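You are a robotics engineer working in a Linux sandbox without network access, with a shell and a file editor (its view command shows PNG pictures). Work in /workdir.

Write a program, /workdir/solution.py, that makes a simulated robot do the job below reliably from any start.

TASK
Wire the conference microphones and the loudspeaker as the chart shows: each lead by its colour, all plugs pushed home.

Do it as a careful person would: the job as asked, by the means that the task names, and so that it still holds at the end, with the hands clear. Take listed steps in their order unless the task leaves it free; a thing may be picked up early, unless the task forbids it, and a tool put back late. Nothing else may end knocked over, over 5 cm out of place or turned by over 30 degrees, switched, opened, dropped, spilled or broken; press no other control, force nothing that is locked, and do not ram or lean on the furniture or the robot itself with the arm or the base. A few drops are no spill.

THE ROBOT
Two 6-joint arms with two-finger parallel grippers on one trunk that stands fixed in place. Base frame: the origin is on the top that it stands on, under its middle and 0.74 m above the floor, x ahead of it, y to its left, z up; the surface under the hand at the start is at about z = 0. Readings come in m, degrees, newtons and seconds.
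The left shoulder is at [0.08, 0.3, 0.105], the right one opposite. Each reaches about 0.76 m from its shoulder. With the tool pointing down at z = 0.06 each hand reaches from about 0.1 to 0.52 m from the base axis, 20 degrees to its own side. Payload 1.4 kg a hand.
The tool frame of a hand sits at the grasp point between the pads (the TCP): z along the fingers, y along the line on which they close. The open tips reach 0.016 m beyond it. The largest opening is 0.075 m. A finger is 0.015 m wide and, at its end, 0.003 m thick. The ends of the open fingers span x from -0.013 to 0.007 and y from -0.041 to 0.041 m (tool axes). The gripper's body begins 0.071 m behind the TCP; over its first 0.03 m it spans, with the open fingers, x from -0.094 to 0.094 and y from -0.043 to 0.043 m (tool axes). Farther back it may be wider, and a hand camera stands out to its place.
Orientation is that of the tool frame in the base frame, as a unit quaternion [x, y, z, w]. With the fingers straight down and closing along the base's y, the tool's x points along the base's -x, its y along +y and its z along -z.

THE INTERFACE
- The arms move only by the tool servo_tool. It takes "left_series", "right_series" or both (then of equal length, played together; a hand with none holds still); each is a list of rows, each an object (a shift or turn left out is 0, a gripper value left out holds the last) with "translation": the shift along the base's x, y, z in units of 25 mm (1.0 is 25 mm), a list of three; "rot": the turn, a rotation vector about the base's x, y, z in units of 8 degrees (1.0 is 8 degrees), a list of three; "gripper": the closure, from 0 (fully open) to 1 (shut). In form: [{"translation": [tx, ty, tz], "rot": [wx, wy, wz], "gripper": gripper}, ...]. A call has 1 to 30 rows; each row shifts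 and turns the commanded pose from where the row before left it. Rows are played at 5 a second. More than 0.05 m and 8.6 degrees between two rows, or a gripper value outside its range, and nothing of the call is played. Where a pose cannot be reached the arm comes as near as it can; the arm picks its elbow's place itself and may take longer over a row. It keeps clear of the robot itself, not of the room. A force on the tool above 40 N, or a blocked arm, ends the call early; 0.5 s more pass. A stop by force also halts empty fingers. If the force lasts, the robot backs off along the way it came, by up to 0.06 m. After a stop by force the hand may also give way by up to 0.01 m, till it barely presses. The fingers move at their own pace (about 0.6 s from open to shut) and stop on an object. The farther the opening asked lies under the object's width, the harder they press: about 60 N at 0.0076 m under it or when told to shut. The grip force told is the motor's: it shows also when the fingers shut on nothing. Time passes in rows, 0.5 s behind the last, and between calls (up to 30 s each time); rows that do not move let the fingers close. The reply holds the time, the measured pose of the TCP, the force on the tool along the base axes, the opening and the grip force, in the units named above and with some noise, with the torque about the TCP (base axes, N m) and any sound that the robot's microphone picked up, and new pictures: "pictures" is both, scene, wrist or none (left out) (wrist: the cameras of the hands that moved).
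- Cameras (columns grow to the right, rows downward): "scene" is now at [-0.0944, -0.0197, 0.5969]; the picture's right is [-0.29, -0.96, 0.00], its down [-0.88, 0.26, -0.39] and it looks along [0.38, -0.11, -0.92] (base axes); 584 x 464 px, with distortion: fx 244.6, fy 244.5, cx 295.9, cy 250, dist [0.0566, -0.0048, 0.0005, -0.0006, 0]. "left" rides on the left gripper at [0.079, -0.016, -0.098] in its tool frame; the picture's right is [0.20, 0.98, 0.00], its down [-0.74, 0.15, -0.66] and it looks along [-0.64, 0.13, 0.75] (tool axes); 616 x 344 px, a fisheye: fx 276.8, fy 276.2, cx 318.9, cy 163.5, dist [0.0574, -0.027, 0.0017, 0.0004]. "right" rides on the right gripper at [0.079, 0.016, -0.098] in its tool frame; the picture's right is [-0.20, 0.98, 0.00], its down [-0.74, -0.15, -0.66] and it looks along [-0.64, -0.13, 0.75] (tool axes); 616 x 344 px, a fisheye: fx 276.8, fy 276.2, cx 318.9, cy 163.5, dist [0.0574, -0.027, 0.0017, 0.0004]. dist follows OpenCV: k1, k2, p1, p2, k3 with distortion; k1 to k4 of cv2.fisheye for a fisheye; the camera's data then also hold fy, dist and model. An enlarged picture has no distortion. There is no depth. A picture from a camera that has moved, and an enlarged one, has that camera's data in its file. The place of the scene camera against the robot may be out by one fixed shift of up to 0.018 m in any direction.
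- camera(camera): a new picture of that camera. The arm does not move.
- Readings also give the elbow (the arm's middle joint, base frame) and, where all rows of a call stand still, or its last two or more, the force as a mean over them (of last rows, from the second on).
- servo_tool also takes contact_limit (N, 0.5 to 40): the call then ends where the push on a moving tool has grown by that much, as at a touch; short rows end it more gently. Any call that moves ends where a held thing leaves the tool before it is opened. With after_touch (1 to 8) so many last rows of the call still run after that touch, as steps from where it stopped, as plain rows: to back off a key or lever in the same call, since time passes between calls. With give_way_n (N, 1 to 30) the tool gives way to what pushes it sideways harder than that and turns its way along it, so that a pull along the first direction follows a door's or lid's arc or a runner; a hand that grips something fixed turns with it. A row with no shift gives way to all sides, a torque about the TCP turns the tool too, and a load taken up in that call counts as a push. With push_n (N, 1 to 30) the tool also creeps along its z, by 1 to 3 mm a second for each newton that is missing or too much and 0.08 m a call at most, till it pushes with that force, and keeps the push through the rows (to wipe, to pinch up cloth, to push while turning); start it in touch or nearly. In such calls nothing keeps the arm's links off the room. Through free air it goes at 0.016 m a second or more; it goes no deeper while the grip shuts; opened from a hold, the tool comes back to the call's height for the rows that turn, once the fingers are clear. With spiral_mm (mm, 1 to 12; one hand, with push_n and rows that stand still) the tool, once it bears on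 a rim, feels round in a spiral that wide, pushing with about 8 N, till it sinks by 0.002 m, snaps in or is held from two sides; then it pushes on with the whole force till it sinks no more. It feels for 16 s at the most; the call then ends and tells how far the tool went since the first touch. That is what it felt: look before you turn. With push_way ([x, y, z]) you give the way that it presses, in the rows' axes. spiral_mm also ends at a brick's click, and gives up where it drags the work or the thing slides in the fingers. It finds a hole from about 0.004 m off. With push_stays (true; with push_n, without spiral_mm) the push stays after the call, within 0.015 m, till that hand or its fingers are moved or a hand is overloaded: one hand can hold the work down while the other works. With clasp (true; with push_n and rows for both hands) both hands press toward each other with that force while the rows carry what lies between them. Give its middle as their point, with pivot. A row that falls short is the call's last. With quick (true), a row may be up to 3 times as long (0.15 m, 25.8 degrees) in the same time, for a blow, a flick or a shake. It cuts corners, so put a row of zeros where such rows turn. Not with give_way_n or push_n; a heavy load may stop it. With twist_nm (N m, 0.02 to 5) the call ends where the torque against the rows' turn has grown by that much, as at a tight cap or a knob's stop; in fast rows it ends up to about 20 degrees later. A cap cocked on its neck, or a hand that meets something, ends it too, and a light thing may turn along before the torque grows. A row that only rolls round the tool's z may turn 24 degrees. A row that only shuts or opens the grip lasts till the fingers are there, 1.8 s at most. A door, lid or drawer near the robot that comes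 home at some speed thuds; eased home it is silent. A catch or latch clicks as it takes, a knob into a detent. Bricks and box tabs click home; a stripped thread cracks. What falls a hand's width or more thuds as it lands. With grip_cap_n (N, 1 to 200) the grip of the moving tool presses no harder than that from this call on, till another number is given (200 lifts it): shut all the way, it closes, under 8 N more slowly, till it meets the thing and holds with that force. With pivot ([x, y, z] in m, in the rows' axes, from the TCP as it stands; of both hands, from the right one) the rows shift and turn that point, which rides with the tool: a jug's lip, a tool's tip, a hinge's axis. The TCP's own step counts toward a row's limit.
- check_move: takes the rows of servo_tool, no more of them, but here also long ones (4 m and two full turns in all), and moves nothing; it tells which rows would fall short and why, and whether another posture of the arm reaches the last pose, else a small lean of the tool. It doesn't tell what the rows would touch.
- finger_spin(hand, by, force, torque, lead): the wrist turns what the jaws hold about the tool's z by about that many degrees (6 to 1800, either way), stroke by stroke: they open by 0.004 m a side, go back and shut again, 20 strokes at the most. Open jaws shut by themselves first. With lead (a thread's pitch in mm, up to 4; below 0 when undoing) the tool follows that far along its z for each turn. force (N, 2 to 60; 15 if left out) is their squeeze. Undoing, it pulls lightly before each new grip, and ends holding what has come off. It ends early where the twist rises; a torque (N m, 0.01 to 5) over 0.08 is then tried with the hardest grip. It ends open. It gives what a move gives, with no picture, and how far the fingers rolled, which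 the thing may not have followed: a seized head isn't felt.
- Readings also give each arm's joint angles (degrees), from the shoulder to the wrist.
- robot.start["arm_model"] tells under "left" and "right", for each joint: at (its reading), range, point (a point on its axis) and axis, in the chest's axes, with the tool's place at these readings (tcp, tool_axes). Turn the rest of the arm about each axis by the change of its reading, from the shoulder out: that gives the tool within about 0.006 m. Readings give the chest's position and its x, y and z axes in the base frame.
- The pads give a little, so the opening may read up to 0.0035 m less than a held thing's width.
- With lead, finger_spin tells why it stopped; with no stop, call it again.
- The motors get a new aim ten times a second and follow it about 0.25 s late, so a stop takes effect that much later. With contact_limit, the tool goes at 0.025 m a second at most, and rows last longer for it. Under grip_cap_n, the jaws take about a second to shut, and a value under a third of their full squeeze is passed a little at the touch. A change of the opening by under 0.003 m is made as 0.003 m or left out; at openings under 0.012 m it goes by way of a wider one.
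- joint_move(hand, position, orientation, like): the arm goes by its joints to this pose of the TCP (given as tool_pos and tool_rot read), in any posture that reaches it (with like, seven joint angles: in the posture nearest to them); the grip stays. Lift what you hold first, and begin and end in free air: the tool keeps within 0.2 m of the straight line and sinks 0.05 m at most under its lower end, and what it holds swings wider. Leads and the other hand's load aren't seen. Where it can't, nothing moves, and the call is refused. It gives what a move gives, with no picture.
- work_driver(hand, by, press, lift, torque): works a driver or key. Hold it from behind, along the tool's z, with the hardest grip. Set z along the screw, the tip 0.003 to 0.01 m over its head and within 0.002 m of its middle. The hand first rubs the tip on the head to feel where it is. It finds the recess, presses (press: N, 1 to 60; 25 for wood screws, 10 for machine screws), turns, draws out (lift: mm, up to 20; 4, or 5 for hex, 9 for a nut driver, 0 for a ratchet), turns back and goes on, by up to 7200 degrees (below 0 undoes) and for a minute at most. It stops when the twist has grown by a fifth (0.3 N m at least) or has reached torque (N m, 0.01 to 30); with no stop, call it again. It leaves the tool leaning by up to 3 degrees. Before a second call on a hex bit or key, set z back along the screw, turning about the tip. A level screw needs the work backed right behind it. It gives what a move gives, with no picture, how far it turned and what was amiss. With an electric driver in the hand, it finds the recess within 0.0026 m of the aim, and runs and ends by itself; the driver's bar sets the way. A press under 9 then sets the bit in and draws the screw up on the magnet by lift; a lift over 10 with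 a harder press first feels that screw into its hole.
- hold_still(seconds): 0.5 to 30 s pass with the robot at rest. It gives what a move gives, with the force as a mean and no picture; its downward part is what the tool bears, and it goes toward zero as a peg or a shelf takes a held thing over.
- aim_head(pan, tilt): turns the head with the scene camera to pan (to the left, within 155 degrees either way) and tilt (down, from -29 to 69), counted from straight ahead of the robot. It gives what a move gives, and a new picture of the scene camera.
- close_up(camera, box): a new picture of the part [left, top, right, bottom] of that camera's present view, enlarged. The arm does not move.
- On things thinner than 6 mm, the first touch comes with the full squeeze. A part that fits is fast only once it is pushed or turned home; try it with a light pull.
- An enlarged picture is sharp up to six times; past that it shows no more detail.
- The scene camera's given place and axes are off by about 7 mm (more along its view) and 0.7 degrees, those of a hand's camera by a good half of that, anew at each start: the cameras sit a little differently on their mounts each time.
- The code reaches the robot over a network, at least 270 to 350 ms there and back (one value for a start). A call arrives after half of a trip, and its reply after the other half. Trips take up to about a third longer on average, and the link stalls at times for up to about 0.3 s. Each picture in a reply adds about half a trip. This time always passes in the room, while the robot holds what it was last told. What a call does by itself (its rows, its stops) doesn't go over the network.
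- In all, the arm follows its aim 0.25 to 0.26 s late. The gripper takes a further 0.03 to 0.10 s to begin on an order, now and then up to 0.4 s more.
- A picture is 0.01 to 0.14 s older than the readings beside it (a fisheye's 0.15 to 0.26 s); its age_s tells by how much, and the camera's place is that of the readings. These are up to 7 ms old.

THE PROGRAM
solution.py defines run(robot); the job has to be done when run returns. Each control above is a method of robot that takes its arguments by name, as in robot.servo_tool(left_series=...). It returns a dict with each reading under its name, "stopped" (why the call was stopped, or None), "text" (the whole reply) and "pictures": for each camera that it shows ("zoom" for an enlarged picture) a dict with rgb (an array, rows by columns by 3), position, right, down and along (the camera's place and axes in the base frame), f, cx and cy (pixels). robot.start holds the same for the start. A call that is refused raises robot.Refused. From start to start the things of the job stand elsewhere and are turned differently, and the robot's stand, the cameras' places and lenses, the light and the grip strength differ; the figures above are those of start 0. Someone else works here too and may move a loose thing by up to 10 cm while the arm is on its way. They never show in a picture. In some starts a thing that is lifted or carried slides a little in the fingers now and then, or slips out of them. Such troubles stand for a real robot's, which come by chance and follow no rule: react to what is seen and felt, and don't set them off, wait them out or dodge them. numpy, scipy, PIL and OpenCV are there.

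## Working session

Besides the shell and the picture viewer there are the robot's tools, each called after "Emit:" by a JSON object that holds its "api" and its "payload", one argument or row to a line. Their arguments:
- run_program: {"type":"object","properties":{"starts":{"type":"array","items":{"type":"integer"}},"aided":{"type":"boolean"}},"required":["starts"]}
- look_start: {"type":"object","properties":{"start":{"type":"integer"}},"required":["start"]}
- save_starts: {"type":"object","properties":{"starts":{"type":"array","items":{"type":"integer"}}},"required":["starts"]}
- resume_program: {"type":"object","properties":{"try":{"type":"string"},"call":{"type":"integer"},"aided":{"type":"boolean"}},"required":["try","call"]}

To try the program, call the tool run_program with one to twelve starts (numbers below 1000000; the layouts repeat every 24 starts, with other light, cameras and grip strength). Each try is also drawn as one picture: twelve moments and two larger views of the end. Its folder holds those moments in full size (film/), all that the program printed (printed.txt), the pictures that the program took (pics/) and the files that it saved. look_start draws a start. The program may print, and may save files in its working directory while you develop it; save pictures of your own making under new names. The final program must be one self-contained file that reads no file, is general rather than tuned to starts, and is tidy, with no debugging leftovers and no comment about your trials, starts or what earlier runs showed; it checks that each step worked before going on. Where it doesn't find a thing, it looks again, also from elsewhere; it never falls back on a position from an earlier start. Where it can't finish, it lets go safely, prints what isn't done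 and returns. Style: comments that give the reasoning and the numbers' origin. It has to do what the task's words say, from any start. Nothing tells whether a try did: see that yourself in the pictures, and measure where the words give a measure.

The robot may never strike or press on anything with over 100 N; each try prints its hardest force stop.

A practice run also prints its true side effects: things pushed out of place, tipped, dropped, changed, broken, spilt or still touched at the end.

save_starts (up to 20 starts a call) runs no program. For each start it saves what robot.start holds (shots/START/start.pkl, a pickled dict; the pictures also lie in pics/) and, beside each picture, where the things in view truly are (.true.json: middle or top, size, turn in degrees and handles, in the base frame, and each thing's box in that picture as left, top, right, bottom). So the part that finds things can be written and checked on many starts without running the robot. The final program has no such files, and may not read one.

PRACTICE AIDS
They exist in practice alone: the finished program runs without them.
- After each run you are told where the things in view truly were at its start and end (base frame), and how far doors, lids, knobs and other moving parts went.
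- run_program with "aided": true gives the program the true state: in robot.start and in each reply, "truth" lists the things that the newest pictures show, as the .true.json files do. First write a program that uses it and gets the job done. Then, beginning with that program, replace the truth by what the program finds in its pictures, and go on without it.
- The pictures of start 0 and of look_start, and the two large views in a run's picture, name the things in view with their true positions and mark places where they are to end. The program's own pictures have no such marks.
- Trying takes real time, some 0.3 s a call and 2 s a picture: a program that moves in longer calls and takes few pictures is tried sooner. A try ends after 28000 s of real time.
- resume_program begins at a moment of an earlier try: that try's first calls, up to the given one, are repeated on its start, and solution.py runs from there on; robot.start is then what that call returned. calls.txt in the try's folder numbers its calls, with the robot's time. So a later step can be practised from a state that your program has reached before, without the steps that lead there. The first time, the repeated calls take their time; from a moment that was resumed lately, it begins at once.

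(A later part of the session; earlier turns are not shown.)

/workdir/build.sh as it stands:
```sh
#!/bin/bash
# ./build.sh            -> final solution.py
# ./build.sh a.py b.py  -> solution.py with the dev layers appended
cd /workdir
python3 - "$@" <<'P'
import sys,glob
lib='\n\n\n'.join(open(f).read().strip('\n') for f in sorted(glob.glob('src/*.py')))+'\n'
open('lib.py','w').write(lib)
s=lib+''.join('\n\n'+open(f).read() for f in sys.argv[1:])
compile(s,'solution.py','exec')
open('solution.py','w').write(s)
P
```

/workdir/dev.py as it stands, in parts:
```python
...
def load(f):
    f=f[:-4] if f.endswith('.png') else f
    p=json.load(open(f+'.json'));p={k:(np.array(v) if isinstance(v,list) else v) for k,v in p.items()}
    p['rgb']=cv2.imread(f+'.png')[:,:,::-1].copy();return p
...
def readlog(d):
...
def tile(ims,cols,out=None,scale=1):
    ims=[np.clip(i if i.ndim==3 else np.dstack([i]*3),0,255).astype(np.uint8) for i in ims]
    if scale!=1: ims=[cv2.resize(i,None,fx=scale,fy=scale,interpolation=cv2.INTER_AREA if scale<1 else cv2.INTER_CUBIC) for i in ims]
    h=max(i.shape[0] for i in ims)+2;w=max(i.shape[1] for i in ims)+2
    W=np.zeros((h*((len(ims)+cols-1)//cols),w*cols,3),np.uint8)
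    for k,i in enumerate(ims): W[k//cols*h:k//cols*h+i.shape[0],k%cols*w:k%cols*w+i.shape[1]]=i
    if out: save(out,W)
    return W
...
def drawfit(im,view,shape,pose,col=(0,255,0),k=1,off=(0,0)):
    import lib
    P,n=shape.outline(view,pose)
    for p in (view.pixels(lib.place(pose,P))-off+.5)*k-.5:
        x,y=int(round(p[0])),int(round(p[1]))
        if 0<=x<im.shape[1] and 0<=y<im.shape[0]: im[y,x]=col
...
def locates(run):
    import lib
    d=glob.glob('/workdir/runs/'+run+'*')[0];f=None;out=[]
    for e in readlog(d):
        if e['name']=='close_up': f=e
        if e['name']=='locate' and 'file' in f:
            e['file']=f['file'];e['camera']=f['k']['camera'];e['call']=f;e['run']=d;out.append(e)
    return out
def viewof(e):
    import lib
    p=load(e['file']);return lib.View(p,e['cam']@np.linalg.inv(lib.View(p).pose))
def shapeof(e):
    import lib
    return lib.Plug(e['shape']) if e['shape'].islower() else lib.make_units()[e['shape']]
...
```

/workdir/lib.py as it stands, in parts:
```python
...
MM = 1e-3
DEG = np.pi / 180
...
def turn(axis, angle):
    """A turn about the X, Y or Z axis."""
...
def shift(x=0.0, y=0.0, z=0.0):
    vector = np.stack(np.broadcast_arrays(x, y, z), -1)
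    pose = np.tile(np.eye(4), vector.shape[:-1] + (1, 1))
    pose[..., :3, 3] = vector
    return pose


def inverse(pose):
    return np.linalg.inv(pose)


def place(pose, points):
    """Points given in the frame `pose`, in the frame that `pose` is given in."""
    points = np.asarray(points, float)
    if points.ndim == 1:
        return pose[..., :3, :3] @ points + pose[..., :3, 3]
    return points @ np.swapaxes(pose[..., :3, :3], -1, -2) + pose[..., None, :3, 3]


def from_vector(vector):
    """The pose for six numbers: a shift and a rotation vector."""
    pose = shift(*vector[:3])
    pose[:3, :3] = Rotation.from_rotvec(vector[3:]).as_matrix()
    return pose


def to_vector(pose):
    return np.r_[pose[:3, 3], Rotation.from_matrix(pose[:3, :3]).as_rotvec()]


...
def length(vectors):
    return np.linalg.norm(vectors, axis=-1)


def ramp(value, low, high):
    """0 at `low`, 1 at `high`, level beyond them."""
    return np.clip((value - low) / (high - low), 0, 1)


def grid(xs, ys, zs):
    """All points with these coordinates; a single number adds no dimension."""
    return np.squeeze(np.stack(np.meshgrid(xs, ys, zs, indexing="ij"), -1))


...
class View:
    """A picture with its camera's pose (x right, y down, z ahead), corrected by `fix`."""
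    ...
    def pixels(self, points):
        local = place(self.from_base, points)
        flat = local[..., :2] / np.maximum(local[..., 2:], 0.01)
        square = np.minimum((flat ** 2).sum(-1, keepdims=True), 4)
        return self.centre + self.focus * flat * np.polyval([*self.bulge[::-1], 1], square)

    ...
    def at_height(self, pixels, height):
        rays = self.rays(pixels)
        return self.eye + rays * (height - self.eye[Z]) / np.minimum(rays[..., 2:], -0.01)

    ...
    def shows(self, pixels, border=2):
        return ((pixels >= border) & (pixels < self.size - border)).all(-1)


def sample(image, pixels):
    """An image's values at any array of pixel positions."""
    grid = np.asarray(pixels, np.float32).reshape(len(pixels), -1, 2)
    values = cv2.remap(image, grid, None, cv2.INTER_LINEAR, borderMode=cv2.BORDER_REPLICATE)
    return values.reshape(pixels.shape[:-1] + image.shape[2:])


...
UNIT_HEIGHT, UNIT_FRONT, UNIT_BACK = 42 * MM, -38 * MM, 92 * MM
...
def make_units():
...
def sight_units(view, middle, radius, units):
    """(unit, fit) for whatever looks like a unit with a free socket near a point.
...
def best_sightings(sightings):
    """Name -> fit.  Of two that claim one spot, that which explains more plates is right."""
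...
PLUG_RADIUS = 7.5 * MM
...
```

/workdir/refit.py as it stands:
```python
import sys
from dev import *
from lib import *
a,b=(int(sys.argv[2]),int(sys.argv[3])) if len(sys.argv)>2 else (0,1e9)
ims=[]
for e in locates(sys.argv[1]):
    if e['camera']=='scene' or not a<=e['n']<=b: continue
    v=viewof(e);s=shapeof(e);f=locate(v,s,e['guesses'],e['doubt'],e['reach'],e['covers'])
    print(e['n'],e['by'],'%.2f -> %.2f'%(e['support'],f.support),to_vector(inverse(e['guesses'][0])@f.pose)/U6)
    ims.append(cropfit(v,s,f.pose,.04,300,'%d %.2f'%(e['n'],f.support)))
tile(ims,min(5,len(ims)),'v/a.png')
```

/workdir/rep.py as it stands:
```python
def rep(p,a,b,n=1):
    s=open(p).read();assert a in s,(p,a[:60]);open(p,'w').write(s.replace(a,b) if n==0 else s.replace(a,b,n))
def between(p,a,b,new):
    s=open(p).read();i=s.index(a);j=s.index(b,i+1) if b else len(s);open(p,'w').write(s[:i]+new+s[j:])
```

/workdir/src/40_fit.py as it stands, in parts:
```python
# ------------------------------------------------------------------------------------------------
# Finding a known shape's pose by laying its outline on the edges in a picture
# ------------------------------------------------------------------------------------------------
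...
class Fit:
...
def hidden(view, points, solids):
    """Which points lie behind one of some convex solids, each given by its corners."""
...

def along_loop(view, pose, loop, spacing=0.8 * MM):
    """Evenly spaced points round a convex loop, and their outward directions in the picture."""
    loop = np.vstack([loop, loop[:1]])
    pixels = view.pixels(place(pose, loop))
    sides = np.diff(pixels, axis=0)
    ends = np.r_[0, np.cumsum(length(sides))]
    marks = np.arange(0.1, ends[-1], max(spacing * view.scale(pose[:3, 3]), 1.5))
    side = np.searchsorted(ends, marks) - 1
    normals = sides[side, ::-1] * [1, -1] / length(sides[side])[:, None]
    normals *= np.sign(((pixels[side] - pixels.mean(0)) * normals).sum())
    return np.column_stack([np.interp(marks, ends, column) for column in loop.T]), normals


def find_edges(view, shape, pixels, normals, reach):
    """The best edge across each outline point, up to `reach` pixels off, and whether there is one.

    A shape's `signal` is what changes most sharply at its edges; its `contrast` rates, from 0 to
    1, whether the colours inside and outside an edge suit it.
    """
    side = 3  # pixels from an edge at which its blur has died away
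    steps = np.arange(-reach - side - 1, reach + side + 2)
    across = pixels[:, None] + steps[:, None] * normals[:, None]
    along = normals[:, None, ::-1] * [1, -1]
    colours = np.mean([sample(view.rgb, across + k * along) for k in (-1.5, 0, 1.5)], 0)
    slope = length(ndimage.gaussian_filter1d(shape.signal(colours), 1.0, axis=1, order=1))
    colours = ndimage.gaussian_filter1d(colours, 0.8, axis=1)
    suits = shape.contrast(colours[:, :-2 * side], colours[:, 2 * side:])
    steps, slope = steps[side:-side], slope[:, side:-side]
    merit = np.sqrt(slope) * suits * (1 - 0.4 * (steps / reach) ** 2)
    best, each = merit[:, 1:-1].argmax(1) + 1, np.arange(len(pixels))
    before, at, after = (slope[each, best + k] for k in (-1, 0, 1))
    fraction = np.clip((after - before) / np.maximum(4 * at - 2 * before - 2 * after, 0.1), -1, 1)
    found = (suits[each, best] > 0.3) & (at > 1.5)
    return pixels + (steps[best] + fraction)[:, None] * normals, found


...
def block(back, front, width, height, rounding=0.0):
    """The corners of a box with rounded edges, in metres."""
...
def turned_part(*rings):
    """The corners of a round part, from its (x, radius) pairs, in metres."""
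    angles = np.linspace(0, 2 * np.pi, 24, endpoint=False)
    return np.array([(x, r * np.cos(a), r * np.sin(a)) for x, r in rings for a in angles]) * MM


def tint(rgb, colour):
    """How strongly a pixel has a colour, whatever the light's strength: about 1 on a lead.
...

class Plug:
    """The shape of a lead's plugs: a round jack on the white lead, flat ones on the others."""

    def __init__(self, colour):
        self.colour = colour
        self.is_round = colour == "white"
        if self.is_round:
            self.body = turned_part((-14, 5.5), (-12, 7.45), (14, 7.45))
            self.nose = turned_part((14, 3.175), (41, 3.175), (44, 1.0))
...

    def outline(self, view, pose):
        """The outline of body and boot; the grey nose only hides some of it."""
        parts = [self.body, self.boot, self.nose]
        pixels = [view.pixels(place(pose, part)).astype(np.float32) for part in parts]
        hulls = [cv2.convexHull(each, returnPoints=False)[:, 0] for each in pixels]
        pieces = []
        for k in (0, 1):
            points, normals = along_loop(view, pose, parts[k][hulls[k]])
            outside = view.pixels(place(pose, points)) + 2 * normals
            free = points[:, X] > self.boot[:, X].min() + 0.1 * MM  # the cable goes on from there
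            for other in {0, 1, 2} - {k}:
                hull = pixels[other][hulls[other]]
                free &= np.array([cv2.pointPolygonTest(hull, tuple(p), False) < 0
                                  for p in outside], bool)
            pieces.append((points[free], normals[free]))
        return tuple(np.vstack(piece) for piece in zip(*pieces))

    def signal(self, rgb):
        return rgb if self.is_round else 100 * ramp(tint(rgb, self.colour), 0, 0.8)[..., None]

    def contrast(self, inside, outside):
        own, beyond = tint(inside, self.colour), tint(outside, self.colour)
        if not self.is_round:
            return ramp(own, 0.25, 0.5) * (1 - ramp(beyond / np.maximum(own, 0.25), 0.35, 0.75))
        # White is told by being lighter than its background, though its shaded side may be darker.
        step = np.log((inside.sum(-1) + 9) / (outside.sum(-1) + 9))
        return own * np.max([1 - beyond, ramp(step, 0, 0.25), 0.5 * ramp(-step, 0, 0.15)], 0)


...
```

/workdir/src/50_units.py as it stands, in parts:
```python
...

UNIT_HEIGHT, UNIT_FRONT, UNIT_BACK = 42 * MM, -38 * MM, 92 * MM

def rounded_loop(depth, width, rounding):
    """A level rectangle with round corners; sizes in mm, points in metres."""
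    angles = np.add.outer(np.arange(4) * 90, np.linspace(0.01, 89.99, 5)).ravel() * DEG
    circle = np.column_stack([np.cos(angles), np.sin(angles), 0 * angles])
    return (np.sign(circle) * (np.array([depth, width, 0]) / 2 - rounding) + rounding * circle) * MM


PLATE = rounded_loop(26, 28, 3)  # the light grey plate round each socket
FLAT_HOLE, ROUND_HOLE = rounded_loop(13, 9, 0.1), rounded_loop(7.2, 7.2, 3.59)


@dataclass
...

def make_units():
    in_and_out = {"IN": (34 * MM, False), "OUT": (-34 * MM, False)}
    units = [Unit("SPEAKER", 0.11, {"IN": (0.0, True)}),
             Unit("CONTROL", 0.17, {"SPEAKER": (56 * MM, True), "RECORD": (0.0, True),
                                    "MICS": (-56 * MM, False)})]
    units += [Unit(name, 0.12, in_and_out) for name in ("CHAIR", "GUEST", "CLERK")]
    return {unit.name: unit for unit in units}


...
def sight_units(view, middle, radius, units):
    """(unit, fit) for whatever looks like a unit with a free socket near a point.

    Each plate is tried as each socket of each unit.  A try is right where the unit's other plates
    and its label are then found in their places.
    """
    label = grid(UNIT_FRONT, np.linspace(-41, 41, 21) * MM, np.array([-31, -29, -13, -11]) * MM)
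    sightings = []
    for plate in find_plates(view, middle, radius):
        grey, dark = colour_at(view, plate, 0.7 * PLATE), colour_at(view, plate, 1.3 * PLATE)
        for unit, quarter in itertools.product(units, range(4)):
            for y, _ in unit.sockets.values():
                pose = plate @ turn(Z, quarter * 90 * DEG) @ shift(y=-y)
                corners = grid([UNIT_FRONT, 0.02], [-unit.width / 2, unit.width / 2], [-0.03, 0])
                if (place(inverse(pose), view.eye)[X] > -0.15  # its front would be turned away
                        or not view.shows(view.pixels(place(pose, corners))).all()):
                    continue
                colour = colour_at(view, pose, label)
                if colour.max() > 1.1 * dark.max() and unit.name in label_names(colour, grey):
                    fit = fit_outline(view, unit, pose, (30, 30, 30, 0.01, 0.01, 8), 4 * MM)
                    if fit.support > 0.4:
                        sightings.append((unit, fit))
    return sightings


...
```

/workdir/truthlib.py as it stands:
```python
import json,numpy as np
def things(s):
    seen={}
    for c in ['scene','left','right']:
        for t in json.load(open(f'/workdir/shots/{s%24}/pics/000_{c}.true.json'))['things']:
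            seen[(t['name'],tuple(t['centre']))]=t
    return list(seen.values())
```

View /workdir/v/a.png

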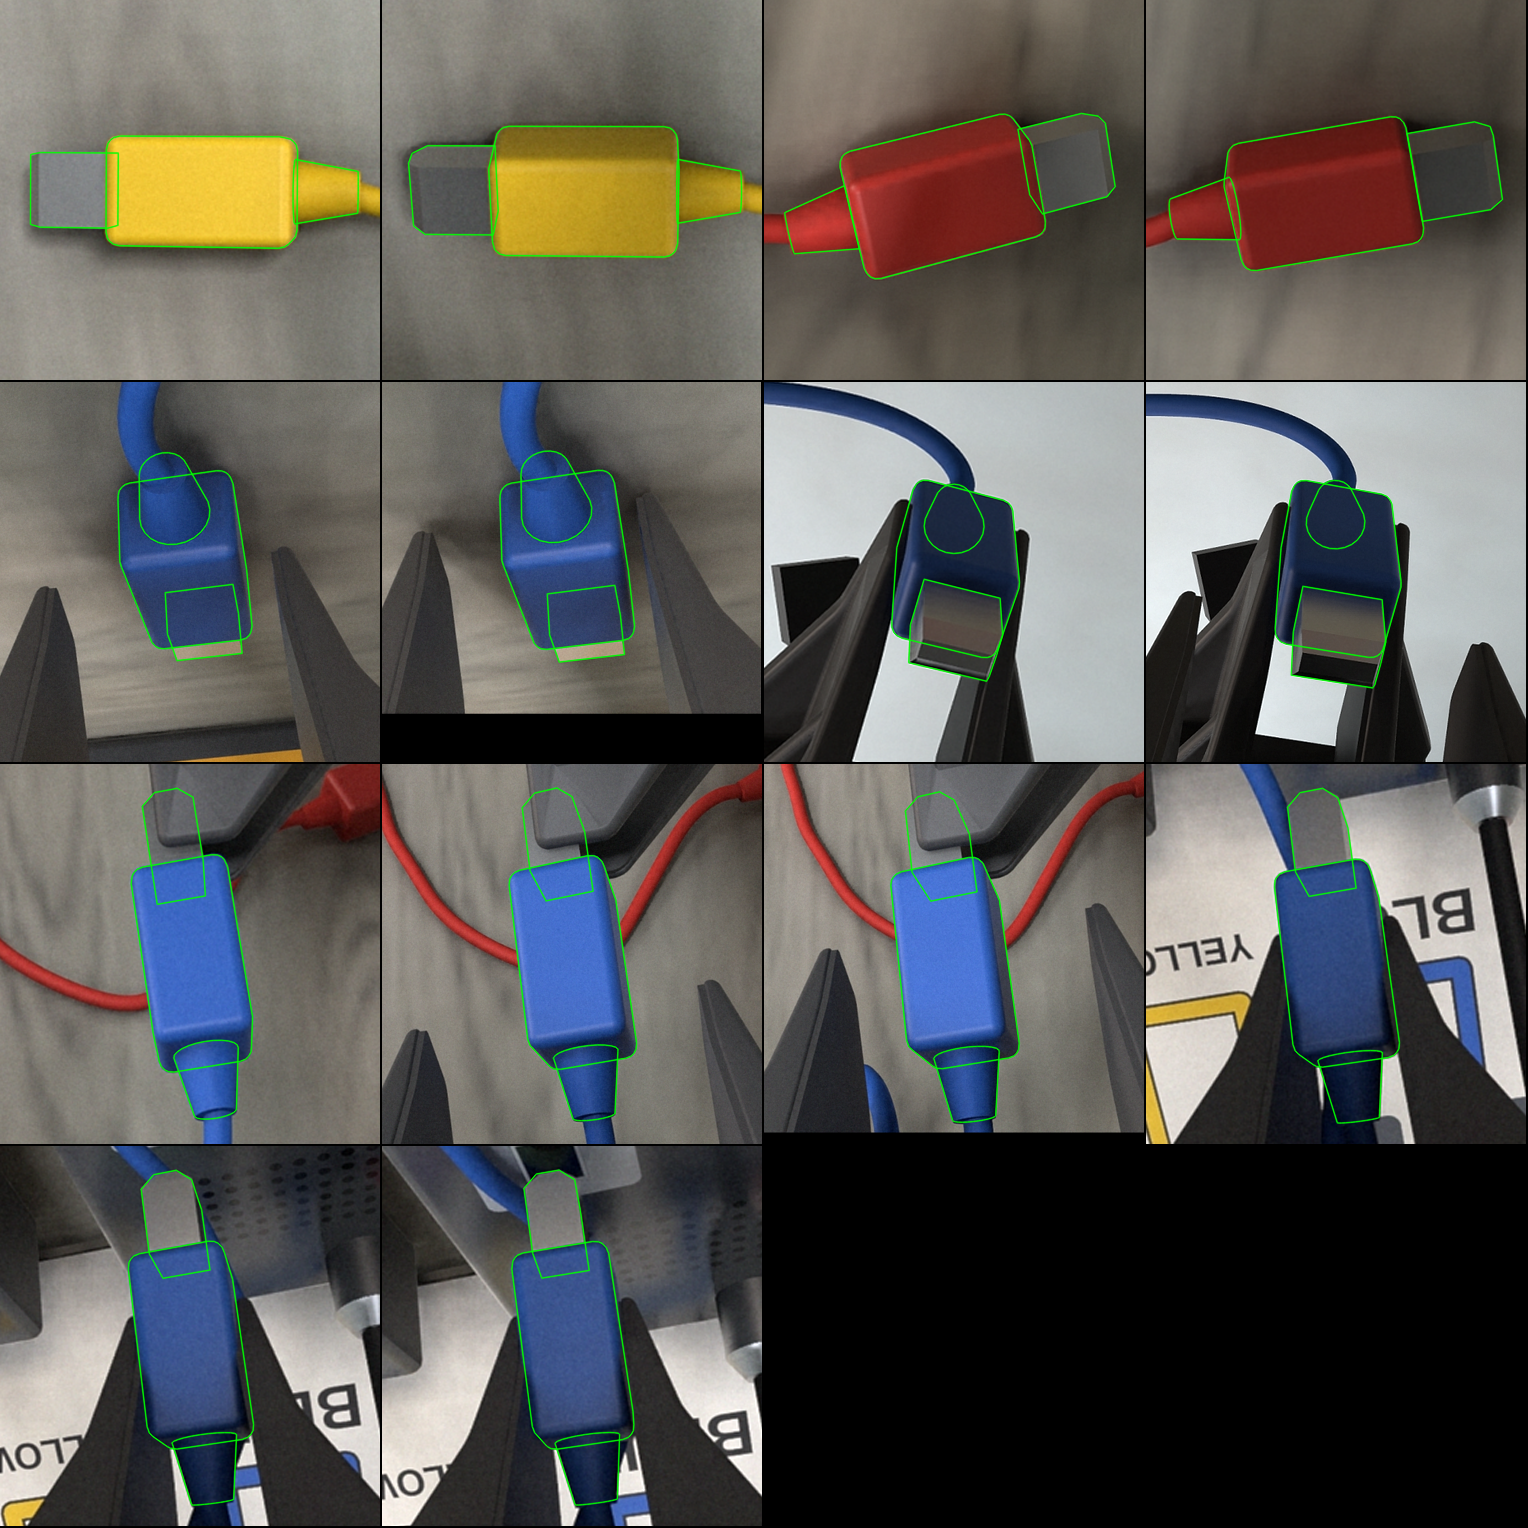

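```bash
cd /workdir && cat t6.py t7.py | head -70; cat > t12.py <<'E'
from t9 import *
ims=[]
def front(v,pose,w=.062):
    ys=np.arange(w,-w,-.0001);zs=np.arange(.003,-.045,-.0001)
    im=sample(v.rgb,v.pixels(place(pose,grid(UNIT_FRONT,ys,zs)))).transpose(1,0,2)*1.6
    im=np.clip(im,0,255).astype(np.uint8).copy()
    for y in range(-60,61,5):
        for z in range(0,-45,-5): cv2.circle(im,(int(w*1e4)-y*10,30-z*10),2 if y%10==0 and z%10==0 else 1,(255,0,0) if y==0 or z==0 else (0,0,255),-1)
    return im
for run,n in (('019',81),):
    e=[e for e in locates(run) if e['n']==n][1];ims.append(front(viewof(e),e['pose']))
L=[e for e in readlog(glob.glob('runs/022*')[0]) if e['name']=='close_up' and e['k']['camera']=='scene']
done=set()
for e in L:
    v=View(load(e['file']));m=v.at_height(v.size/2,.042)
    for n,f in best_sightings(sight_units(v,m,.3,make_units().values())).items():
        if n not in done and f.support>.8: done.add(n);ims.append(front(v,f.pose))
tile(ims,2,'v/a.png',.6)
E
python3 t12.py
```

```text
from dev import *
from lib import *
from truthlib import things
import time
NM={'SPEAKER':'loudspeaker','CONTROL':'control unit','CHAIR':'chair microphone','GUEST':'guest microphone','CLERK':'clerk microphone'}
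for d in sorted(glob.glob('runs/01[12]_*')):
    V=[View(load(e['file'])) for e in readlog(d) if e['name']=='close_up'][:6]
    U=make_units();S=[];t=time.time()
    for v,m in zip(V,itertools.product((.25,.52),(-.34,0,.34))): S+=sight_units(v,m,.3,U.values())
    F=best_sightings(S)
    T={t['name']:t for t in things(int(d.split('start')[1]))}
    print(d[9:],'%.1fs'%(time.time()-t),end=' ')
    for n in U:
        if n not in F: print(n,'MISSING',end='; ');continue
        f=F[n]
        if NM[n] in T: print((place(f.pose,[.027,0,0])-[*T[NM[n]]['centre'][:2],.042])*1e3,'%.1f %.2f'%(heading(f.pose)/DEG-T[NM[n]]['yaw']-90,f.support),end='; ')
    print()
from dev import *
from lib import *
from truthlib import things
import time
ims=[]
for d in sorted(glob.glob('runs/01[12]_*')):
    V=[View(load(e['file']),shift(z=-.014)) for e in readlog(d) if e['name']=='close_up'][:6]
    t0=time.time();print(d[9:],end=' ')
    for t in things(int(d.split('start')[1])):
        if 'plug' not in t['name']: continue
        c=t['name'].split()[0];P=np.array(t['centre']);v=min(V,key=lambda v:np.abs(v.pixels(P)/v.size-.5).max())
        S=v.at_height(plug_spots(v,c,v.scale(P)),.0075)
        if not len(S) or length(S-P).min()>.035: print(c,'MISSED',end='; ');ims.append(cropfit(v,None,shift(*P),.05,150));continue
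        f=fit_loose_plug(v,Plug(c),S[length(S-P).argmin()]);e=wrap(heading(f.pose)-(t['yaw']+90)*DEG)/DEG
        print(c[0],len(S),'%.2f %.0f'%(f.support,e),end='; ')
        if f.support<.85 or abs(e)>4: ims.append(cropfit(v,Plug(c),f.pose,.04,180,'%.2f'%f.support))
    print('%.1fs'%(time.time()-t0))
tile(ims,8,'v/a.png')
```

View /workdir/v/a.png

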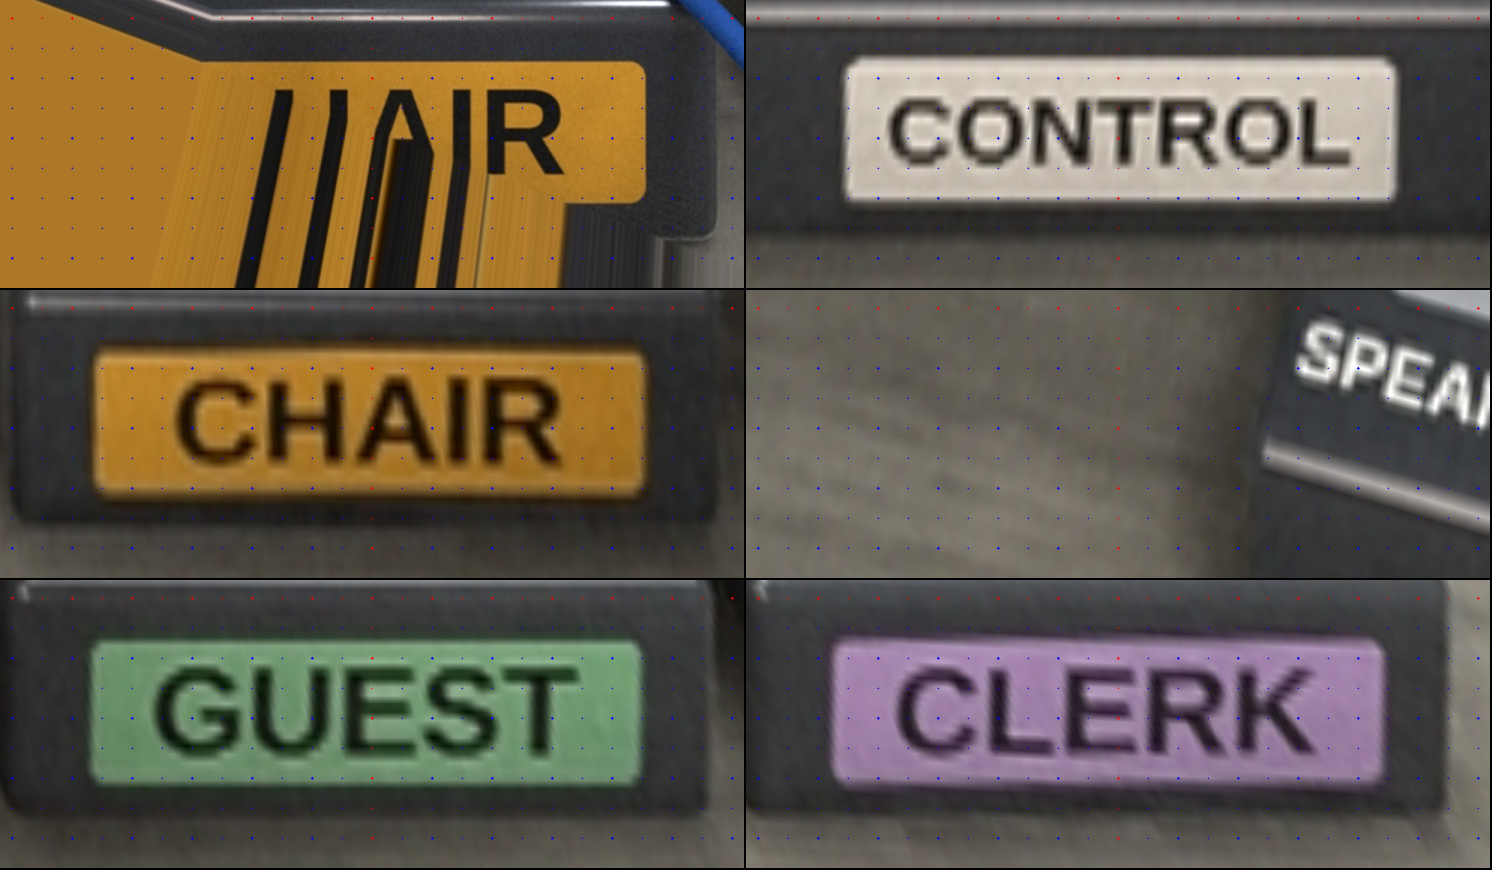

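```bash
cd /workdir && cp -r src old/src_a && python3 - <<'E'
from rep import *
p='src/40_fit.py'
s=open(p).read()
a=s.index('def find_edges');b=s.index('# ------------------------------------------------------------------------------------------------\n# The plugs.')
s=s[:a]+'''def find_edges(view, shape, pixels, normals, painted, reach):
    """The best edge across each outline point, up to `reach` pixels off, and its worth (0 to 1).

    Where a shape is `painted`, its `contrast` rates whether the colours on the two sides of an edge
    suit it.  Bare metal mirrors the room, so there any edge will do.  So does paint that is seen at
    a glancing angle, which is why an edge of the wrong colours still counts for something.
    """
    side = 3  # pixels from an edge at which its blur has died away
    steps = np.arange(-reach - side - 1, reach + side + 2)
    across = pixels[:, None] + steps[:, None] * normals[:, None]
    along = normals[:, None, ::-1] * [1, -1]
    colours = np.mean([sample(view.rgb, across + k * along) for k in (-1.5, 0, 1.5)], 0)
    # The root gives edges in the shade their due; on that scale, grain has slopes under 1.5.
    slope = length(ndimage.gaussian_filter1d(20 * np.sqrt(colours + 5), 1.0, axis=1, order=1))
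    colours = ndimage.gaussian_filter1d(colours, 0.8, axis=1)
    suits = shape.contrast(colours[:, :-2 * side], colours[:, 2 * side:])
    worth = np.where(painted[:, None], 0.3 + 0.7 * suits, 1)
    steps, slope = steps[side:-side], slope[:, side:-side]
    peaks = slope >= ndimage.maximum_filter1d(slope, 3, axis=1)
    merit = peaks * np.sqrt(slope) * worth * (1 - 0.4 * (steps / reach) ** 2)
    best, each = merit[:, 1:-1].argmax(1) + 1, np.arange(len(pixels))
    before, at, after = (slope[each, best + k] for k in (-1, 0, 1))
    fraction = np.clip((after - before) / np.maximum(4 * at - 2 * before - 2 * after, 0.1), -1, 1)
    return (pixels + (steps[best] + fraction)[:, None] * normals,
            (worth * peaks)[each, best] * ramp(at, 1.5, 4))


def fit_outline(view, shape, guess, doubt, reach, covers=(), expected=None, axes=np.eye(4)):
    """Move a shape from `guess` until its outline lies on edges, sought up to `reach` metres off.

    `doubt` says how far (three shifts in mm and three turns in degrees, along `axes`) the pose may
    be from what is `expected`; it settles what the picture leaves open.  `covers` are solids that
    may hide parts of the outline.
    """
    expected = guess if expected is None else expected
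    leeway = np.kron(np.eye(2), axes[:3, :3].T @ expected[:3, :3])
    leeway /= (np.array(doubt) * np.repeat([MM, DEG], 3))[:, None]
    prior = leeway.T @ leeway
    vector = to_vector(inverse(expected) @ guess)
    scale = view.scale(guess[:3, 3])
    close = max(1.0, 0.15 * MM * scale)
    for span in np.geomspace(max(reach * scale, 3 * close), 3 * close, 6):
        pose = expected @ from_vector(vector)
        points, normals, painted = shape.outline(view, pose)
        pixels = view.pixels(place(pose, points))
        seen = view.shows(pixels) & ~hidden(view, place(pose, points), covers)
        if np.sum(seen & painted) < 20:
            return Fit(guess, 0.0)
        points, normals, painted = points[seen], normals[seen], painted[seen]
        edges, worth = find_edges(view, shape, pixels[seen], normals, painted, int(span))
        worth[~painted] *= worth[painted].mean()  # metal alone does not tell whose plug it is

        def misses(trial):
            pixels = view.pixels(place(expected @ from_vector(trial), points))
            return ((pixels - edges) * normals).sum(1)

        for _ in range(3):  # Gauss-Newton, with stray edges weighed down
            miss = misses(vector)
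            slopes = np.column_stack([misses(vector + step) - miss for step in 1e-5 * np.eye(6)])
            slopes /= 1e-5
            scatter = span / 3
            weights = worth / (scatter ** 2 + miss ** 2) * (np.abs(miss) < span)
            vector = vector - np.linalg.solve((slopes.T * weights) @ slopes + prior,
                                              (slopes.T * weights) @ miss + prior @ vector)
    on_edge = worth / (1 + (misses(vector) / (1.5 * close)) ** 2)
    return Fit(expected @ from_vector(vector), np.average(on_edge, weights=1 + painted))


def locate(view, shape, guesses, doubt, reach, covers=(), axes=np.eye(4)):
    """The best fit of a shape that is turned like one of the guesses and within `reach` of it.

    Each guess's outline is slid over the picture; the few places where the colours on its two
    sides suit best are then fitted.
    """
    step = 1.5 * MM
    scale = view.scale(guesses[0][:3, 3])
    soft = cv2.GaussianBlur(view.rgb, (0, 0), 0.3 * step * scale)
    steps = np.arange(-round(reach / step), round(reach / step) + 1) * step
    slides = grid(steps, steps, 0)
    starts = []
    for guess in guesses:
        points, normals, painted = shape.outline(view, guess)
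        points, normals = points[painted][::2], normals[painted][::2]
        pixels = view.pixels(place(guess, points)) + scale * slides[..., None, :2]
        inside, outside = (sample(soft, pixels + way * step * scale * normals) for way in (-1, 1))
        merit = (shape.contrast(inside, outside) * view.shows(pixels)).mean(-1)
        peaks = (merit == ndimage.maximum_filter(merit, 5)) & (merit > 0.1)
        starts += [(value, guess, slide) for value, slide in zip(merit[peaks], slides[peaks])]
    fits = [fit_outline(view, shape, shift(*view.pose[:3, :3] @ slide) @ guess, doubt, 2 * step,
                        covers, guess, axes)
            for _, guess, slide in sorted(starts, key=lambda start: -start[0])[:5]]
    return max(fits, key=lambda fit: fit.support, default=Fit(guesses[0], 0.0))


'''+s[b:]
a=s.index('class Plug:');b=s.index('    def contrast(self, inside')
s=s[:a]+'''PLUG_FACE, PLUG_TAIL, PLUG_RADIUS = 14.5 * MM, -24.4 * MM, 7.5 * MM  # the same on all plugs


class Plug:
    """The shape of a lead's plugs: a round jack on the white lead, flat ones on the others."""

    def __init__(self, colour, jaws=()):
        self.colour = colour
        self.jaws = jaws  # the fingers that hold it, as solids in its frame
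        self.is_round = colour == "white"
        if self.is_round:
            self.body = turned_part((-14.5, 6.0), (-12.5, 7.5), (14.5, 7.5))
            self.nose = turned_part((14.5, 3.1), (42.2, 3.1), (43.7, 1.6))
        else:
            self.body = block(-14.5, 14.5, 17, 15, 2.15)
            self.nose = np.vstack([block(14.5, 25.3, 11.75, 8), block(25.3, 27.5, 11.15, 3.6)])
        self.boot = turned_part((-24.4, 3.2), (-14.5, 5.0))
        self.tip = self.nose[:, X].max()

    def outline(self, view, pose):
        """Points on the outlines of body, boot and nose, their normals, and which are painted."""
        body, boot, nose = parts = [self.body, self.boot, self.nose]
        hulls = [cv2.convexHull(np.float32(view.pixels(place(pose, part))), returnPoints=False)
                 for part in parts]
        loops = [part[hull[:, 0]] for part, hull in zip(parts, hulls)]
        nose_on = place(inverse(pose), view.eye)[X] > PLUG_FACE
        pieces = []
        for part, loop in zip(parts, loops):
            points, normals = along_loop(view, pose, loop)
            outside = view.pixels(place(pose, points)) + 2 * normals
            free = points[:, X] > PLUG_TAIL + 0.1 * MM  # the cable goes on from there
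            free &= ~hidden(view, place(pose, points), [place(pose, jaw) for jaw in self.jaws])
            for other, other_loop in zip(parts, loops):
                # Where two parts overlap, only the step between metal and paint shows.
                if other is not part and (part if nose_on else other) is not nose:
                    free &= ~within(outside, view.pixels(place(pose, other_loop)))
            pieces.append((points[free], normals[free], np.full(free.sum(), part is not nose)))
        return tuple(np.concatenate(piece) for piece in zip(*pieces))

'''+s[b:]
s=s.replace('body, boot, nose = parts = [self.body, self.boot, self.nose]','parts = [self.body, self.boot, self.nose]').replace('other) is not nose','other) is not self.nose').replace('part is not nose)','part is not self.nose)')
s=s.replace('''def along_loop''','''def within(pixels, corners):
    """Which pixels lie inside a convex polygon."""
    across = (np.roll(corners, -1, axis=0) - corners)[:, ::-1] * [1, -1]
    sides = pixels @ across.T - (corners * across).sum(1)
    return (sides >= 0).all(1) | (sides <= 0).all(1)


def along_loop''')
open(p,'w').write(s)
p='src/50_units.py'
between(p,'    def outline(self, view, pose):','def make_units','''    def outline(self, view, pose):
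        """The edges of what is light on the dark casing: the label, and the plates' two rims."""
        loops = [(LABEL, 1, 2 * MM)]
        for y, is_round in self.sockets.values():
            hole = ROUND_HOLE if is_round else FLAT_HOLE
            loops += [(PLATE + [0, y, 0], 1, 0.8 * MM), (hole + [0, y, 0], -1, 0.8 * MM)]
        pieces = []
        for loop, outward, spacing in loops:
            points, normals = along_loop(view, pose, loop, spacing)
            pieces.append((points, outward * normals, np.full(len(points), True)))
        return tuple(np.concatenate(piece) for piece in zip(*pieces))

    @staticmethod
    def contrast(inside, outside):
        darker = ramp(np.log((inside.max(-1) + 3) / (outside.max(-1) + 3)), 0.05, 0.4)
        return darker * tint(outside, "white")


''')
rep(p,'''rounded_loop(7.2, 7.2, 3.59)
''','''rounded_loop(7.2, 7.2, 3.59)
LABEL = place(shift(UNIT_FRONT, 0, -19 * MM) @ turn(Y, 90 * DEG), rounded_loop(24, 92, 2.5))
''')
rep(p,'np.array([-31, -29, -13, -11])','np.array([-29, -28, -10, -9])')
E
cat rep.py; ./build.sh; sed -n '/def outline(self, view, pose)/,/def make_units/p' src/50_units.py | tail -8
sed -i 's/P,n=shape.outline(view,pose)/P,n,_=shape.outline(view,pose)/' dev.py exp/dbg.py
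python3 t6.py; python3 t7.py
```

```text
def rep(p,a,b,n=1):
    s=open(p).read();assert a in s,(p,a[:60]);open(p,'w').write(s.replace(a,b) if n==0 else s.replace(a,b,n))
def between(p,a,b,new):
    s=open(p).read();i=s.index(a);j=s.index(b,i+1) if b else len(s);open(p,'w').write(s[:i]+new+s[j:])

    @staticmethod
    def contrast(inside, outside):
        darker = ramp(np.log((inside.max(-1) + 3) / (outside.max(-1) + 3)), 0.05, 0.4)
        return darker * tint(outside, "white")


def make_units():
start20 6.8s [ 18.8 -10.6   4.3] -0.0 0.82; [ 10.8 -12.7   8.2] -0.5 0.91; [ 12.7 -12.2   5. ] -0.3 0.92; [  9.1 -11.4   4.8] -0.8 0.95; 
start0 11.8s [16.5 -6.   7.6] -0.1 0.98; [16.7 -5.3  7.4] 0.6 0.99; [15.8 -5.6  8.8] -0.1 0.97; [16.2 -6.5  8.7] -0.1 0.95; 
start11 10.4s [-9.9 -7.3 20.5] 1.0 0.97; [-8.3 -6.7 20.4] 0.4 0.98; [-8.6 -6.  23.4] 0.2 0.98; [-10.   -4.   25.8] 0.4 0.97; 
start15 11.2s [15.5 -5.4 11.4] 0.6 0.97; [14.8 -5.9 13.6] 0.7 0.99; [15.5 -5.6 17.3] 0.5 0.98; [14.2 -4.6 19.9] 0.4 0.97; 
start17 8.5s [-3.2 15.7 11.7] -1.2 0.99; [-3.4 15.8  5.2] -1.0 0.99; [-2.3 14.5  1.3] -0.6 0.98; [-3.  13.2 -1.2] -0.6 0.97; 
start22 7.2s [-8.8 -0.5 -0.3] -0.3 0.98; [-11.4  -0.1   1.2] -0.5 0.99; [-13.9  -0.3   3.5] -0.4 0.97; [-16.2   1.    5.6] -0.1 0.96; 
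start23 6.5s [17.2 14.8 13.3] -0.4 0.87; [20.4 15.5  8.7] -0.2 0.90; [18.6 16.   8.2] -0.8 0.81; [18.3 15.7  6.2] -0.2 0.86; 
start3 8.4s [-3.7  4.4 21.2] 0.3 0.97; [-0.5  6.3 17.9] 0.0 0.99; [ 0.7  6.3 16.5] -0.1 0.98; [ 1.2  5.8 15.4] 0.2 0.96; 
start7 8.2s [ 8.2 -8.7 18.1] 0.2 0.97; [ 8.  -8.7 19.4] 0.1 0.99; [ 5.6 -8.1 22.4] -0.5 0.98; [ 4.1 -7.1 24.7] -0.0 0.97; 
start20 w 33 0.95 -0; w 63 0.92 2; r 3 0.90 3; r 4 0.45 4; b 3 0.44 1; b 2 0.90 -5; y 4 0.92 0; y 7 0.43 2; 1.5s
start0 w 15 0.90 1; w 19 0.90 2; r 2 0.95 1; r 3 0.95 1; b 2 0.95 -1; b 2 0.94 -1; y 7 0.95 -2; y 7 0.94 -3; 1.3s
start11 w 21 0.92 2; w 24 0.89 2; r 2 0.93 0; r 2 0.97 1; b 2 0.86 0; b 2 0.91 -0; y 4 0.78 -0; y 3 0.73 -0; 1.2s
start15 w 27 0.94 1; w 33 0.95 1; r 2 0.89 1; r 2 0.94 1; b 3 0.86 0; b 3 0.94 -1; y 4 0.92 1; y 3 0.94 -3; 1.3s
start17 w 20 0.94 -1; w 26 0.96 -1; r 3 0.94 -0; r 3 0.94 1; b 5 0.93 -3; b 3 0.92 -4; y 4 0.90 -3; y 4 0.89 -3; 1.3s
start22 w 25 0.87 1; w 25 0.91 0; r 2 0.90 1; r 2 0.92 -0; b 2 0.93 -0; b 2 0.84 -2; y 5 0.87 -1; y 5 0.85 -1; 1.3s
start23 w 45 0.83 2; w 64 0.81 2; r 4 0.94 -0; r 2 0.93 1; b 2 0.89 -0; b 2 0.89 2; y 2 0.79 0; y 2 0.89 0; 1.3s
start3 w 18 0.92 -0; w 21 0.93 0; r 2 0.96 0; r 2 0.92 -0; b 2 0.89 -0; b 2 0.93 -0; y 3 0.83 -1; y 3 0.85 -1; 1.3s
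start7 w 24 0.94 -1; w 25 0.90 1; r 2 0.95 -0; r 2 0.96 -0; b 2 0.89 -0; b 2 0.95 -0; y 3 0.94 0; y 4 0.42 4; 1.2s
```

```bash
cd /workdir && cat > t13.py <<'E'
from dev import *
import lib
from lib import *
D=[]
for d in sorted(glob.glob('runs/01[12]_start2[03]'))+glob.glob('runs/01[12]_start0'):
    V=[View(load(e['file'])) for e in readlog(d) if e['name']=='close_up'][:6]
    for v,m in zip(V,itertools.product((.25,.52),(-.34,0,.34))):
        U=make_units()
        for n,f in best_sightings(sight_units(v,m,.3,U.values())).items():
            if f.support>.8: D.append((v,U[n],f.pose))
for e in locates('019'):
    if e['shape']=='CHAIR' and e['n']>78: D.append((viewof(e),shapeof(e),e['pose']))
print(len(D))
def sup(p):
    lib.LABEL=place(shift(p[0]*MM,0,p[1]*MM)@turn(Y,90*DEG),rounded_loop(p[2],p[3],2.5))
    lib.PLATE=rounded_loop(p[4],p[5],3);lib.FLAT_HOLE=rounded_loop(p[6],p[7],.1)
    return np.mean([fit_outline(v,u,P,(30,30,30,1,1,3),.001).support for v,u,P in D])
p=np.array([-38,-19,24,92,26,28,13,9.]);s=sup(p)
for st in (.6,.6,.3,.3,.15):
    for d in list(np.eye(8))+[np.array([1,-1,0,0,0,0,0,0]),np.array([1,1,0,0,0,0,0,0])]:
        for w in (1,-1):
            t=sup(p+w*st*d)
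            if t>s: s=t;p=p+w*st*d;break
    print(p,s)
E
python3 t13.py
```

```text
28
[-37.4 -19.6  24.   91.4  26.6  28.6  12.4   9. ] 0.9199524725390071
[-36.8 -20.8  24.6  91.4  26.6  28.6  12.4   9. ] 0.9280454486371255
[-36.5 -21.1  24.3  91.7  26.3  28.3  12.4   8.7] 0.9349384026434908
[-36.2 -21.1  24.   92.   26.3  28.3  12.4   8.7] 0.9397873428942718
[-36.1 -21.3  24.   92.2  26.3  28.4  12.4   8.8] 0.9406760192028619
```

View /workdir/v/a.png

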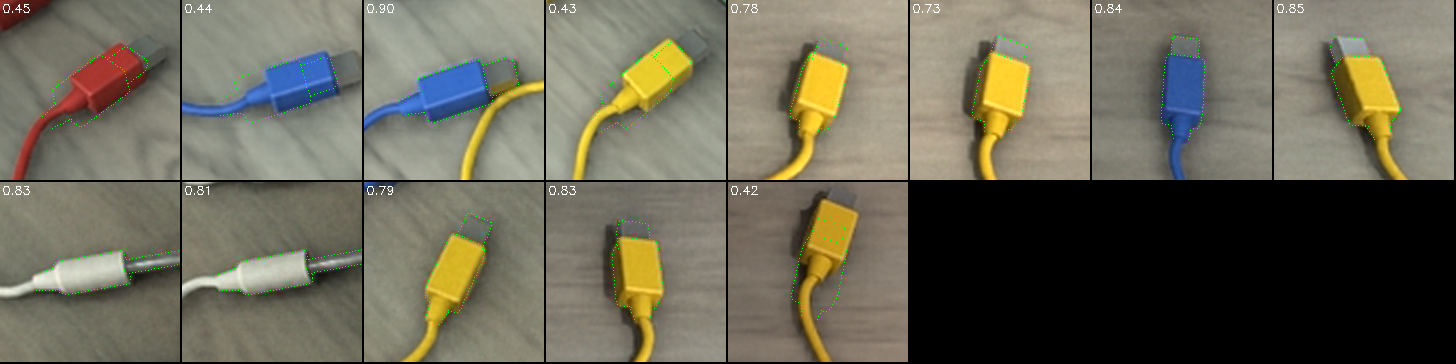

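```bash
cd /workdir && python3 - <<'E'
from rep import *
p='src/50_units.py'
rep(p,'-38 * MM, 92 * MM','-36.4 * MM, 93.6 * MM');rep(p,'-19 * MM','-21.1 * MM');rep(p,'rounded_loop(13, 9, 0.1)','rounded_loop(12.5, 8.8, 0.1)');rep(p,'[-29, -28, -10, -9]','[-31, -30, -12, -11]')
E
./build.sh; python3 refit.py 017; python3 refit.py 018;  python3 refit.py 019; python3 refit.py 021 87 101
```

```text
24 pick 0.72 -> 0.87 [  0.8 -12.9  -4.    5.4   2.3  -0.1]
26 close_in 0.92 -> 0.74 [-3.9  4.   6.   1.4  4.5 -0.6]
28 close_in 0.85 -> 0.78 [-3.2  0.4  1.9  1.6  0.7  0.6]
30 close_in 0.84 -> 0.65 [-1.3  0.6  1.9  2.7  1.6  0.6]
32 close_in 0.89 -> 0.74 [-2.7  0.6  1.9  0.4  1.2  0.3]
34 close_in 0.90 -> 0.75 [-2.   0.3  1.4  0.1  0.7  0.1]
36 close_in 0.89 -> 0.72 [-1.9  0.2  1.3  0.2  0.7  0.2]
41 pass_to 0.80 -> 0.66 [ 2.4 -0.5 19.4 -4.   3.6 -0.2]
43 close_in 0.81 -> 0.64 [ 6.9  0.8 -4.1  1.   2.5  0.6]
45 close_in 0.79 -> 0.61 [ 3.4  0.5 -1.8  1.9  1.5  0.2]
47 close_in 0.78 -> 0.60 [ 3.5 -0.7 -2.3  1.9  1.8  0.2]
49 close_in 0.79 -> 0.61 [ 3.5 -0.9 -2.5  2.2  1.6  0.2]
51 close_in 0.82 -> 0.59 [ 6.7  1.5 -5.4 -1.9  4.1  1.3]
53 close_in 0.80 -> 0.60 [ 6.4  0.9 -3.5 -0.4  3.5  1. ]
41 pass_to 0.82 -> 0.65 [ 3.1  0.4 19.7 -4.1  3.6 -0.1]
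43 close_in 0.79 -> 0.62 [ 6.1  1.3 -3.7  0.5  2.1  0.4]
45 close_in 0.77 -> 0.59 [ 4.  -0.  -2.5  1.5  1.9  0.4]
47 close_in 0.79 -> 0.60 [ 3.2  0.3 -2.1  2.1  2.2  0.2]
49 close_in 0.79 -> 0.60 [ 3.9 -1.2 -2.7  1.4  1.8  0.2]
51 close_in 0.81 -> 0.60 [ 3.3  1.4 -2.5  1.   2.6  0.5]
58 pass_to 0.95 -> 0.92 [ 0.1 -9.8  6.1  4.1  0.5  3.8]
60 close_in 0.96 -> 0.88 [ 0.4 -6.4  7.3  1.2  2.   1.3]
62 close_in 0.94 -> 0.83 [-2.7 -0.3  1.7  1.   0.4  2.6]
64 close_in 0.92 -> 0.73 [ 0.9  0.6 -0.6 -2.1 -0.3  3. ]
66 close_in 0.91 -> 0.78 [-2.3 -0.6 -1.6  1.2  0.4  0.4]
68 close_in 0.91 -> 0.78 [ 0.3  0.8 -0.7  0.9  0.4  0.1]
70 close_in 0.92 -> 0.83 [-1.   0.8  0.2  0.5 -0.   1.7]
72 close_in 0.88 -> 0.71 [ 0.6  0.8 -0.1 -3.  -0.1 -0.9]
77 run 0.82 -> 0.86 [-1.4  1.5  1.4  1.4 -0.2  4. ]
77 run 0.96 -> 0.90 [-5.5  1.6 -3.6  0.1  1.6 -0.8]
79 run 0.83 -> 0.76 [-1.1  2.3  0.3  1.2 -0.2  7. ]
79 run 0.86 -> 0.82 [ 0.2  0.8  0.   0.6 -0.2  0.8]
81 run 0.89 -> 0.87 [-0.  -0.4 -0.3  1.7 -0.4  5.1]
81 run 0.82 -> 0.80 [ 1.9 -1.3 -0.   0.   0.2 -0.2]
83 run 0.90 -> 0.89 [-1.   1.7  0.2  1.3 -0.6  6.3]
83 run 0.84 -> 0.80 [-0.9  1.3  0.   0.1  0.3  0.3]
85 run 0.90 -> 0.87 [-1.1  1.9  0.2  0.9 -0.5  6.6]
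85 run 0.84 -> 0.83 [ 0.   0.  -0.4  0.2  0.3  0.3]
87 run 0.77 -> 0.72 [-1.4  2.2  0.3  0.1  0.3 -0.6]
87 run 0.81 -> 0.76 [ 2.1 -1.3 -1.   0.3  0.3  0.3]
87 run 0.84 -> 0.79 [ 0.   1.2  0.1 -0.3 -0.8  1.5]
87 run 0.85 -> 0.81 [ 1.7 -1.5 -0.4  0.3  0.3  0.2]
89 run 0.84 -> 0.79 [-0.6  0.9  0.1 -0.3 -0.4  3.3]
89 run 0.85 -> 0.81 [-0.3 -0.   0.2  0.2  0.4  0.2]
91 run 0.84 -> 0.78 [-0.5  1.   0.2 -0.9  0.5 -5.3]
91 run 0.86 -> 0.81 [-1.  -0.2 -0.7  0.1  0.5  0.3]
93 run 0.84 -> 0.76 [-0.5  1.1  0.2 -0.8  0.5 -4.9]
93 run 0.85 -> 0.81 [-1.1 -0.  -0.5  0.   0.6  0.4]
95 run 0.84 -> 0.78 [-0.5  0.7  0.1 -0.5 -0.1  0.2]
95 run 0.83 -> 0.80 [-2.1 -1.3 -1.3  0.   0.9  0.3]
97 run 0.83 -> 0.74 [-0.6  0.7  0.1 -0.4 -0.5  4.2]
97 run 0.79 -> 0.78 [-0.8 -0.3 -0.7  0.   0.6  0.2]
99 run 0.83 -> 0.74 [-0.6  0.8  0.2 -0.5 -0.6  4.5]
99 run 0.77 -> 0.77 [-2.7 -2.5 -6.7 -0.3  1.3 -0.1]
101 run 0.84 -> 0.74 [-0.7  0.9  0.1 -0.4 -0.6  5.4]
101 run 0.74 -> 0.77 [-1.3 -0.2 -0.7 -0.   0.5  0. ]
```

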